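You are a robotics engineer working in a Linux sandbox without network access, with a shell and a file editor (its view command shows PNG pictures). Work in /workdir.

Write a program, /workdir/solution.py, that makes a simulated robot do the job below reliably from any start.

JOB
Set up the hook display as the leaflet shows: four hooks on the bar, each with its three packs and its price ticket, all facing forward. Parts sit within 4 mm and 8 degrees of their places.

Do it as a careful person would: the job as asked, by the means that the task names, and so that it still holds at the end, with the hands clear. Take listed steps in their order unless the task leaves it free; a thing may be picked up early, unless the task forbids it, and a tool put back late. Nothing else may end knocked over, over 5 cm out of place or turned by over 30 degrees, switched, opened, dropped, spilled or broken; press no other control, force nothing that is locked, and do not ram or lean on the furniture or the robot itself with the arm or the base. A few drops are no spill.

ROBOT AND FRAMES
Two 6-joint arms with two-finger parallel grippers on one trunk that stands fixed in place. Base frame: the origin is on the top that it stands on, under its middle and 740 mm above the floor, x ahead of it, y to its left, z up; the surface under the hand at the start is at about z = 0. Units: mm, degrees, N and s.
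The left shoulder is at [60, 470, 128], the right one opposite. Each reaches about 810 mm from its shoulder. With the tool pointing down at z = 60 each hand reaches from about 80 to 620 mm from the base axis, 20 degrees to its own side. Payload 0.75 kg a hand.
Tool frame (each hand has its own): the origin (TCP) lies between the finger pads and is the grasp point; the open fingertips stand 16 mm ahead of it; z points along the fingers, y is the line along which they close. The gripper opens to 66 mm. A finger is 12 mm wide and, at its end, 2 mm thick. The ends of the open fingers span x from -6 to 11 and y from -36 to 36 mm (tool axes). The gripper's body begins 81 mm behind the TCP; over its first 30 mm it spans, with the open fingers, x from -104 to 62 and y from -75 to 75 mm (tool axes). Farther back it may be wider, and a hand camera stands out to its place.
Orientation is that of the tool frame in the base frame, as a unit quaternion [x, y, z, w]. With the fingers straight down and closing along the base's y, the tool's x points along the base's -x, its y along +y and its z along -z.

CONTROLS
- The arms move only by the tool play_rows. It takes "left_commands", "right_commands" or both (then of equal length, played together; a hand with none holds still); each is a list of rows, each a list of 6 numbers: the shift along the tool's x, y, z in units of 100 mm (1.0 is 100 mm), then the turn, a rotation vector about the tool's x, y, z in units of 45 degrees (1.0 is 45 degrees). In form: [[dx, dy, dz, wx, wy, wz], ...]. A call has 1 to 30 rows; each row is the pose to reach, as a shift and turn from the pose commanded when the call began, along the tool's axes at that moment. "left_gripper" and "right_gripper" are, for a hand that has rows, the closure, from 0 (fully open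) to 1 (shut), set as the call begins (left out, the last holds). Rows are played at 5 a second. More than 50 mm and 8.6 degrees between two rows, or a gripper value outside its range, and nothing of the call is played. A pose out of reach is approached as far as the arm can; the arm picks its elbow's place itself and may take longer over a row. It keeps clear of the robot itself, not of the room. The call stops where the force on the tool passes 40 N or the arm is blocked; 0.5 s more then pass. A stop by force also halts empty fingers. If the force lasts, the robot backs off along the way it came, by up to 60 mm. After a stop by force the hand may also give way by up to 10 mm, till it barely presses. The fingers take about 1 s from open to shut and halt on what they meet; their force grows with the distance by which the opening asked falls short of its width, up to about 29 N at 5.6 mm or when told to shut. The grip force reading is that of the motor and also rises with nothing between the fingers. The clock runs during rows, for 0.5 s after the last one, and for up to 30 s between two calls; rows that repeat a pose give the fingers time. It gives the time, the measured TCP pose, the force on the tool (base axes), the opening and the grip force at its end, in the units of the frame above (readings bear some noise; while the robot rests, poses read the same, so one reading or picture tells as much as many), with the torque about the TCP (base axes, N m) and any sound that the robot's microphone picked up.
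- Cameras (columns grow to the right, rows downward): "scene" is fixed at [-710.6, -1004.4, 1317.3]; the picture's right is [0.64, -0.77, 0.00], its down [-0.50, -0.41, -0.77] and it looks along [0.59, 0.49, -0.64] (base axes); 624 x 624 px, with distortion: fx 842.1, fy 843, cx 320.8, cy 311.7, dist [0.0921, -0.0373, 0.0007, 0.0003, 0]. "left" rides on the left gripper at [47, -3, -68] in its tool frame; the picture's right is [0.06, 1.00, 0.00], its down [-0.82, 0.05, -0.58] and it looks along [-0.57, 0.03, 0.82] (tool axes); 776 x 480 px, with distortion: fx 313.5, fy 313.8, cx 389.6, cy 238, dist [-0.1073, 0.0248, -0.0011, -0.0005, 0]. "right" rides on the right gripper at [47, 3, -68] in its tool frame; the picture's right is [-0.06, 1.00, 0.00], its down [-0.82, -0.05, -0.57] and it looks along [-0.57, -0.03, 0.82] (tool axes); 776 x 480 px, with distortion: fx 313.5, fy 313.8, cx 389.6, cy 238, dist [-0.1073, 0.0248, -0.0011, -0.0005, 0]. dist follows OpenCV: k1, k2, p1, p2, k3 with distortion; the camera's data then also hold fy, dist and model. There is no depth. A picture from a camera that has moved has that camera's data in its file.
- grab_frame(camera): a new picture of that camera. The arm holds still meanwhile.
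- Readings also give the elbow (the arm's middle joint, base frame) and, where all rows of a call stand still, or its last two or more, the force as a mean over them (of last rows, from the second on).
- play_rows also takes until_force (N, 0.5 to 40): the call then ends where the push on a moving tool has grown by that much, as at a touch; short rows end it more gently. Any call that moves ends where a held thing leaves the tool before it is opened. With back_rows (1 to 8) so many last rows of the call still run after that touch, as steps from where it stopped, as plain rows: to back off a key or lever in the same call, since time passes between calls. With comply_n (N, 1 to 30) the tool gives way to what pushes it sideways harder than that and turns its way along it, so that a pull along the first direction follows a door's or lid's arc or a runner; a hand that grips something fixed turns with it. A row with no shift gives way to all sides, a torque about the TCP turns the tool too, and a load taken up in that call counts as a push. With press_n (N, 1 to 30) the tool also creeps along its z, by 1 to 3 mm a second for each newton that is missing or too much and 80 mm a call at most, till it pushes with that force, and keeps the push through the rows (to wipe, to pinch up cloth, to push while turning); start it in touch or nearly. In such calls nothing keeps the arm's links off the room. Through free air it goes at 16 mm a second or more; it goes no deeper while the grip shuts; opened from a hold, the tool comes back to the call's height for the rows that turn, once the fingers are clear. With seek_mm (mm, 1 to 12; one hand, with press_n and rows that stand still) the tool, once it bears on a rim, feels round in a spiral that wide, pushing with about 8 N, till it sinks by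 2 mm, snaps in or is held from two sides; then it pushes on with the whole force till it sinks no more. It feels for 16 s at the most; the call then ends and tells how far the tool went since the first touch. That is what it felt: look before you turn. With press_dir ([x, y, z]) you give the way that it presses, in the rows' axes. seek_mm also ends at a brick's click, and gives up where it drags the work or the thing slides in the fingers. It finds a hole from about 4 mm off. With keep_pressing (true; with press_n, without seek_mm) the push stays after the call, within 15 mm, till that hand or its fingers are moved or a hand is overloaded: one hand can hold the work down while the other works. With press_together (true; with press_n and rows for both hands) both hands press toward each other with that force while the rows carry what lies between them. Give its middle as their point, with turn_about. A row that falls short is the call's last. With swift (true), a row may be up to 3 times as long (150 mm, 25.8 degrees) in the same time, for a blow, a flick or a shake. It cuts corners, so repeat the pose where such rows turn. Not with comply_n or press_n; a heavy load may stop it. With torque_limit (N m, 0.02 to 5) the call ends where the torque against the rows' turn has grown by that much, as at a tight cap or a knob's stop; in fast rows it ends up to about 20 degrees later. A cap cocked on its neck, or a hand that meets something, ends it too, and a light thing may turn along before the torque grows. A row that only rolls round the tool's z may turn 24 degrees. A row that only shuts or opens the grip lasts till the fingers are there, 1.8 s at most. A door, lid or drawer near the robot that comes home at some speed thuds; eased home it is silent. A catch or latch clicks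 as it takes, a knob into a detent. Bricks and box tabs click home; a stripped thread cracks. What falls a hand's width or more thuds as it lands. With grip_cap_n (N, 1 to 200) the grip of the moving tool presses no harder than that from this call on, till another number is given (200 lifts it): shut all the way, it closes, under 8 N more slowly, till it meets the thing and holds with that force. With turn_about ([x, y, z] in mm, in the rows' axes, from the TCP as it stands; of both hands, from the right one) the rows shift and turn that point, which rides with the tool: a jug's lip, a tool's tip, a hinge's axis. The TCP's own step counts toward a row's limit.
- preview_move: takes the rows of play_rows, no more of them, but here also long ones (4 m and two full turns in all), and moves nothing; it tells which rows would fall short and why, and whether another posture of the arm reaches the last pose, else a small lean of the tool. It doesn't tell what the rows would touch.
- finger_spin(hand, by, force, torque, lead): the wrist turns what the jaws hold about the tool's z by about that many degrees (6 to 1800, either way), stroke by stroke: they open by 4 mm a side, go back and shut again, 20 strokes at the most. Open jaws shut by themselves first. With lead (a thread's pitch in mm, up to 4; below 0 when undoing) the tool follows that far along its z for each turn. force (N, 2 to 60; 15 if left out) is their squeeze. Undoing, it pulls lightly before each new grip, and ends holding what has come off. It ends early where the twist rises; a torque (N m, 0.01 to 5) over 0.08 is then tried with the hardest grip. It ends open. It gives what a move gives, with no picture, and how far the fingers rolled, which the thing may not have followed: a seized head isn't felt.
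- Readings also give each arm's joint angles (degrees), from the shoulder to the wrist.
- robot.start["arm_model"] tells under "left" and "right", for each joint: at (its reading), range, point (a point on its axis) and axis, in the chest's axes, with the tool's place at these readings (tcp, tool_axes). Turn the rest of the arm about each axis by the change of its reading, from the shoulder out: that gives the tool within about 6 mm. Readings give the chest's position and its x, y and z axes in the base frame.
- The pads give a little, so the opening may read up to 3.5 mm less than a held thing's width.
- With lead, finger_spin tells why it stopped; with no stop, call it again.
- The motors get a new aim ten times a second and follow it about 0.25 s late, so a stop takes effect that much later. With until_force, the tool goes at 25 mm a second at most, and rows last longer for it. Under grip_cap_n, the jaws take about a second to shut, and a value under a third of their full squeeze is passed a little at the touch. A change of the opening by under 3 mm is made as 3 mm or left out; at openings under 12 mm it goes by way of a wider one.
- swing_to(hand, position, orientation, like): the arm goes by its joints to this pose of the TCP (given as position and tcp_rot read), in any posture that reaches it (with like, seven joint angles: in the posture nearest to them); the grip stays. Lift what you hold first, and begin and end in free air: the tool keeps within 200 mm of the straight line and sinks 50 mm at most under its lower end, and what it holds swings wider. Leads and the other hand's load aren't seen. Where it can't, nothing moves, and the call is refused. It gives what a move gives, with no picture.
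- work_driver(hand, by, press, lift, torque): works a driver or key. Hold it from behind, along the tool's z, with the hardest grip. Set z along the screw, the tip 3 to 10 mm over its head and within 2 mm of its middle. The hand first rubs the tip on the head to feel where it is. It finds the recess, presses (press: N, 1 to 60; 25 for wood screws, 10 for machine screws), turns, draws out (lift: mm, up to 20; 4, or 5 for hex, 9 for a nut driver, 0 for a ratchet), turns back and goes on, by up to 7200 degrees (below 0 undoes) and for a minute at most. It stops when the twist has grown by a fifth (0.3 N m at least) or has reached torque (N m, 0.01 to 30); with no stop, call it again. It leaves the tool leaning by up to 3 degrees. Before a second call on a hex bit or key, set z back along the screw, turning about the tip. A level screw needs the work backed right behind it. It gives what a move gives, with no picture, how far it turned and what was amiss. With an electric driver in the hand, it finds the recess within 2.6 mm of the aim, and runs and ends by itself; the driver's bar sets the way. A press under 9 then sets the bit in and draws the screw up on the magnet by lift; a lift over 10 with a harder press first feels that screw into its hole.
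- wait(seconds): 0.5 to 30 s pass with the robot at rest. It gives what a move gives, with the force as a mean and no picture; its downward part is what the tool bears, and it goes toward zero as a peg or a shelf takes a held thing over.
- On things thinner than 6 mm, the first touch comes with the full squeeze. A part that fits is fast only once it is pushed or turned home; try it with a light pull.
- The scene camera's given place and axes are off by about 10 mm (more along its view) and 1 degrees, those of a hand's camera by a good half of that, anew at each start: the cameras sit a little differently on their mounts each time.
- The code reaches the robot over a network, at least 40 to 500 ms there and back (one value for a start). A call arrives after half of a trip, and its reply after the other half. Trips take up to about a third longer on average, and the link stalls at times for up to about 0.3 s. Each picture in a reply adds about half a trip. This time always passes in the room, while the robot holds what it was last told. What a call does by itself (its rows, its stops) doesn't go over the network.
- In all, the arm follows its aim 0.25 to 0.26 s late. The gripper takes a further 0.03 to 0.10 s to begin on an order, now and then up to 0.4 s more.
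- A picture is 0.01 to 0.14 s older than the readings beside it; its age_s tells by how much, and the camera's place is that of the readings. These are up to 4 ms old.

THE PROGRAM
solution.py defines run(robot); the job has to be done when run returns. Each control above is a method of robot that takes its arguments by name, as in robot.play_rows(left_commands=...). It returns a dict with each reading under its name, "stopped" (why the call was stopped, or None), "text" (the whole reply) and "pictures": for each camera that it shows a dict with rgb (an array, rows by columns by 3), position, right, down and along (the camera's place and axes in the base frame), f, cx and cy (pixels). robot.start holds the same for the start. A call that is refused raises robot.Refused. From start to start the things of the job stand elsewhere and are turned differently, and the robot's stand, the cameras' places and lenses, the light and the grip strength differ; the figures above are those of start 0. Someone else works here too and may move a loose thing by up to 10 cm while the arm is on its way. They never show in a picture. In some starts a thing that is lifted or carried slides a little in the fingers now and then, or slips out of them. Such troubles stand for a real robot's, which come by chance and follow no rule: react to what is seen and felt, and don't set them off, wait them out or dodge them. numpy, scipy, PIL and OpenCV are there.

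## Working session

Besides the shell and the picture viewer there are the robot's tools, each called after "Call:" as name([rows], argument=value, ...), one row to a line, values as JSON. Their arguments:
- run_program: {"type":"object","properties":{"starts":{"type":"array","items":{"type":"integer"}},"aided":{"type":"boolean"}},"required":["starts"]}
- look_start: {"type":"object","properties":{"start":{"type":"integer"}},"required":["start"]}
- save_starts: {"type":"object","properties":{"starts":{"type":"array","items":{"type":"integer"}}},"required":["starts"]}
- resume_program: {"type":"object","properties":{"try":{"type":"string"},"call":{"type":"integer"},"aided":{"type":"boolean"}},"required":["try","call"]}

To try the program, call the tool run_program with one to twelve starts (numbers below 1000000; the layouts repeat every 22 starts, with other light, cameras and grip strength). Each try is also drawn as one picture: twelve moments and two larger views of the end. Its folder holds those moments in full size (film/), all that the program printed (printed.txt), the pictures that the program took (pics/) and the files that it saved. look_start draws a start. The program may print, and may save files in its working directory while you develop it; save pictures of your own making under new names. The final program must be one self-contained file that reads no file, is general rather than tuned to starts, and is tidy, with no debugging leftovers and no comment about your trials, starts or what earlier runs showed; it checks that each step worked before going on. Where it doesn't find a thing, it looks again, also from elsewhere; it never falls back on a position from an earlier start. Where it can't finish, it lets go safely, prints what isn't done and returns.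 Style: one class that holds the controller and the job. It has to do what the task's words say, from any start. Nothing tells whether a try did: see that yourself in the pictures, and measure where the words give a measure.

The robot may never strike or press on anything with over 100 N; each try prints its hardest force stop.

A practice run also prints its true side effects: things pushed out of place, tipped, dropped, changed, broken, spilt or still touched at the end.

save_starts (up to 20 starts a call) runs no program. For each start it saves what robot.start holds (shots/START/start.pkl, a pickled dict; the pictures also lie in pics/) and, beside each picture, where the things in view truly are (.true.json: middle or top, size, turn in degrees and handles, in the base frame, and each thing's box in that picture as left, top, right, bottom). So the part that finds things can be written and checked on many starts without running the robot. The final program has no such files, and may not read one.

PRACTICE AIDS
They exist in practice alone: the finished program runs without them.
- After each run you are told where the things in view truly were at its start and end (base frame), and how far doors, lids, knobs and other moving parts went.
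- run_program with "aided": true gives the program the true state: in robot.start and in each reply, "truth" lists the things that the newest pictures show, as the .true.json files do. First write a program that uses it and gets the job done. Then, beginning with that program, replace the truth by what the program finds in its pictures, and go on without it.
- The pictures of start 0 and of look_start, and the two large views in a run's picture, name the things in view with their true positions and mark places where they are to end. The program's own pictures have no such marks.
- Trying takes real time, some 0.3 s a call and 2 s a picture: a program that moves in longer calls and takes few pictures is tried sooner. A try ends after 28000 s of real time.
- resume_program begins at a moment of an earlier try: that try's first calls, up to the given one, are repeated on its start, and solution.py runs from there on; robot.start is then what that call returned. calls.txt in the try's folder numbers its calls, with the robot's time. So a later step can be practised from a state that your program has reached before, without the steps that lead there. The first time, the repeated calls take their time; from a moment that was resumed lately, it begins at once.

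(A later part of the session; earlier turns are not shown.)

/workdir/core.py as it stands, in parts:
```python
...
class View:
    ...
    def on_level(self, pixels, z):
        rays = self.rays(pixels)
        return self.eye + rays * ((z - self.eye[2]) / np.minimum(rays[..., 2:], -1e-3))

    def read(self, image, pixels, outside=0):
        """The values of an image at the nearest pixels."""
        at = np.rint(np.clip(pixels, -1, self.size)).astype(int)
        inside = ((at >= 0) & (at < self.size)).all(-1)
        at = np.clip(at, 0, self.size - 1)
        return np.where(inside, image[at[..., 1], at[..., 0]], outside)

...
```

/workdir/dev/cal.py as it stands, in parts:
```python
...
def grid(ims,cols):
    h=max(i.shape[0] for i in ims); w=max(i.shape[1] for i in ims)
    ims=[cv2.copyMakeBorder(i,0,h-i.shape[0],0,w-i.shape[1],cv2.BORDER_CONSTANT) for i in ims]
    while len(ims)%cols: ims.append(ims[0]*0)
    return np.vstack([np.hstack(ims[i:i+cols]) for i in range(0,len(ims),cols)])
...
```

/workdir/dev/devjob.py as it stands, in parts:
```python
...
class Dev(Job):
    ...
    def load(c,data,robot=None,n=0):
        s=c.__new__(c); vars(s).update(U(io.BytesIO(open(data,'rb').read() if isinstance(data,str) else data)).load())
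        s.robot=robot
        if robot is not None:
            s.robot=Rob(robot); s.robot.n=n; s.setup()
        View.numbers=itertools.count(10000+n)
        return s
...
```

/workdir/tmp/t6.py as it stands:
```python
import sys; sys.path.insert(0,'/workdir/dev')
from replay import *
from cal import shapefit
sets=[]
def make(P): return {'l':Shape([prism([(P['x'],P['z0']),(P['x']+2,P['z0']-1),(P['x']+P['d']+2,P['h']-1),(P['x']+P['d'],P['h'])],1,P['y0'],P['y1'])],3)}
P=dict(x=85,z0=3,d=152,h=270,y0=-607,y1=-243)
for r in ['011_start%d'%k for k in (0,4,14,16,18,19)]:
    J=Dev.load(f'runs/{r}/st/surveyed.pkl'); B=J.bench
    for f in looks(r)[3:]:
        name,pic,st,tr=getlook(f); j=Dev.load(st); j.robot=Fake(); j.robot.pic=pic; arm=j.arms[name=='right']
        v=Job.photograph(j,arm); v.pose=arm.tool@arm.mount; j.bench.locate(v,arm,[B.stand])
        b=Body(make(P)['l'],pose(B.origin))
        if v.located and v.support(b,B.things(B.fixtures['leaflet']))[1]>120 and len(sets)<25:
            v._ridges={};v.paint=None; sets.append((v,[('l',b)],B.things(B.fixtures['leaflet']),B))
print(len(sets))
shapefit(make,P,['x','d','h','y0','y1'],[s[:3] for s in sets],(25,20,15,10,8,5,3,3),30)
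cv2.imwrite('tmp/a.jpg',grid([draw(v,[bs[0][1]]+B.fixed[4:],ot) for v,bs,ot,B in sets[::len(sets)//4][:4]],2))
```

```bash
cd /workdir && sed -i 's/B.things(B.fixtures\[.leaflet.\]))\[1\]>120/B.things(B.fixtures["leaflet"],B.fixed[4]))[1]>40/; s/,B.things(B.fixtures\[.leaflet.\]),B))/,B.things(B.fixtures["leaflet"],B.fixed[4]),B))/; s/P\[.y1.\])\],3)/P["y1"])],1)/' tmp/t6.py && python tmp/t6.py
```

```text
0
med nan x=85.00(30.00), d=152.00(30.00), h=270.00(30.00), y0=-607.00(30.00), y1=-243.00(30.00)
numpy/_core/fromnumeric.py:3860: RuntimeWarning: Mean of empty slice.
  return _methods._mean(a, axis=axis, dtype=dtype,
numpy/_core/_methods.py:144: RuntimeWarning: invalid value encountered in scalar divide
  ret = ret.dtype.type(ret / rcount)
Traceback (most recent call last):
  File "/workdir/tmp/t6.py", line 17, in <module>
    cv2.imwrite('tmp/a.jpg',grid([draw(v,[bs[0][1]]+B.fixed[4:],ot) for v,bs,ot,B in sets[::len(sets)//4][:4]],2))
                                                                                     ~~~~^^^^^^^^^^^^^^^^
ValueError: slice step cannot be zero
```

```bash
cd /workdir && sed -i 's/j.bench.locate(v,arm,\[B.stand\])/B.locate(v,arm,[B.stand])/' tmp/t6.py tmp/t5.py && python tmp/t6.py 2>&1 | tail -3
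```

```text
25
med 1.09 x=77.44(0.08), d=162.93(0.24), h=263.23(0.16), y0=-607.28(0.18), y1=-241.55(0.11)
```

View /workdir/tmp/a.jpg

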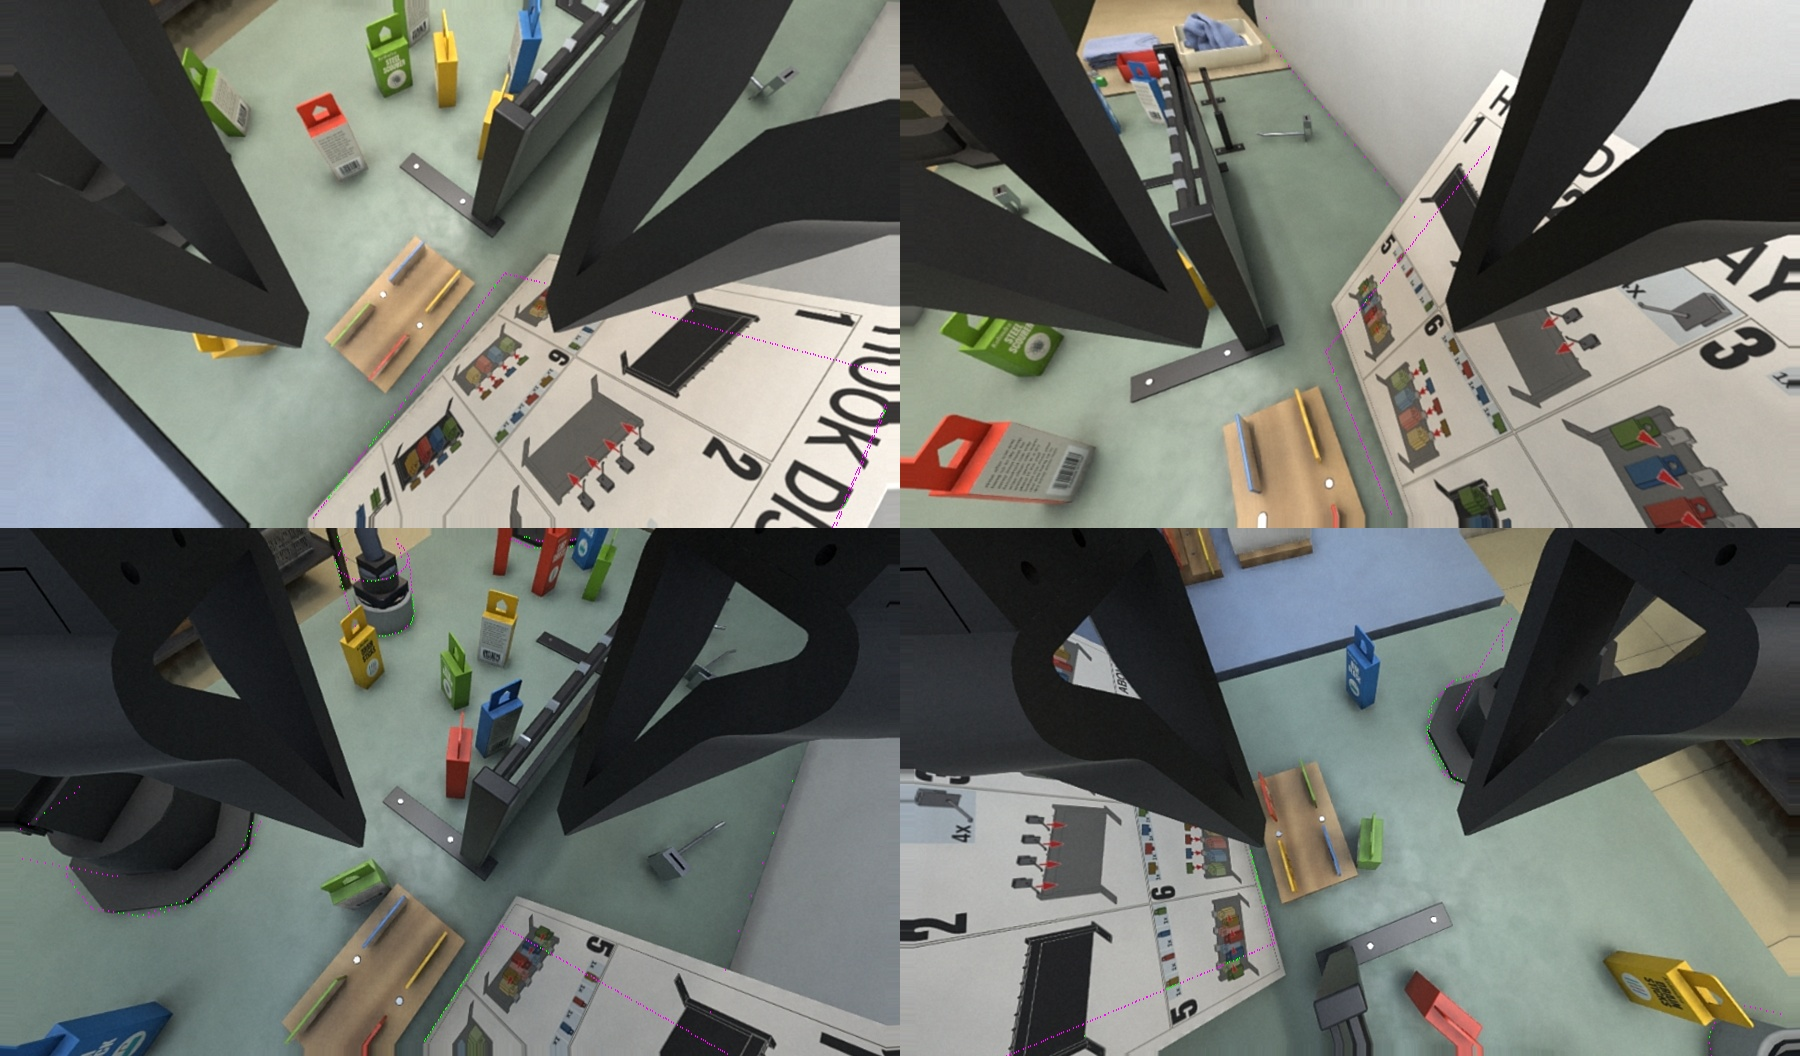

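```bash
cd /workdir && cat > tmp/t7.py <<'E'
exec(open('/workdir/tmp/t6.py').read().split("print(len(sets))")[0])
S=sets[::len(sets)//4][:4]
def lv(k,px,z=2): v=S[k][0]; return v.on_level(np.array(px,float),z)-S[k][3].origin
print(lv(0,(551,254)),lv(0,(308,515)),lv(1,(432,302)),lv(1,(507,520)),lv(2,(516,369)),lv(2,(425,518)),lv(3,(385,445)),lv(3,(353,318)))
for z in (240,260,280,300): print(z,lv(1,(603,70),z),lv(0,(885,298),z),lv(0,(899,505),z))
# scene pictures: where the leaflet is in each layout
import json
ims=[]
for s in (0,4,5,8,19,20):
    st=pickle.load(open(f'shots/{s}/start.pkl','rb')); ims.append(st['pictures']['scene']['rgb'][:,:,::-1])
cv2.imwrite('tmp/a.jpg',grid(ims,3))
E
python tmp/t7.py
```

```text
[ 111.2 -181.1    2. ] [  72.3 -603.5    2. ] [ 109.9 -180.7    2. ] [  88.3 -416.5    2. ] [  75.6 -204.8    2. ] [  81.3 -381.     2. ] [  74.5 -205.3    2. ] [  72.6 -364.5    2. ]
240 [ 317.3 -141.9  240. ] [ 246.8 -186.4  240. ] [ 289.8 -281.3  240. ]
260 [ 270.2 -185.6  260. ] [ 226.  -206.7  260. ] [ 263.9 -290.5  260. ]
280 [ 223.1 -229.3  280. ] [ 205.1 -227.   280. ] [ 237.9 -299.7  280. ]
300 [ 176. -273.  300.] [ 184.2 -247.2  300. ] [ 212.  -308.9  300. ]
```

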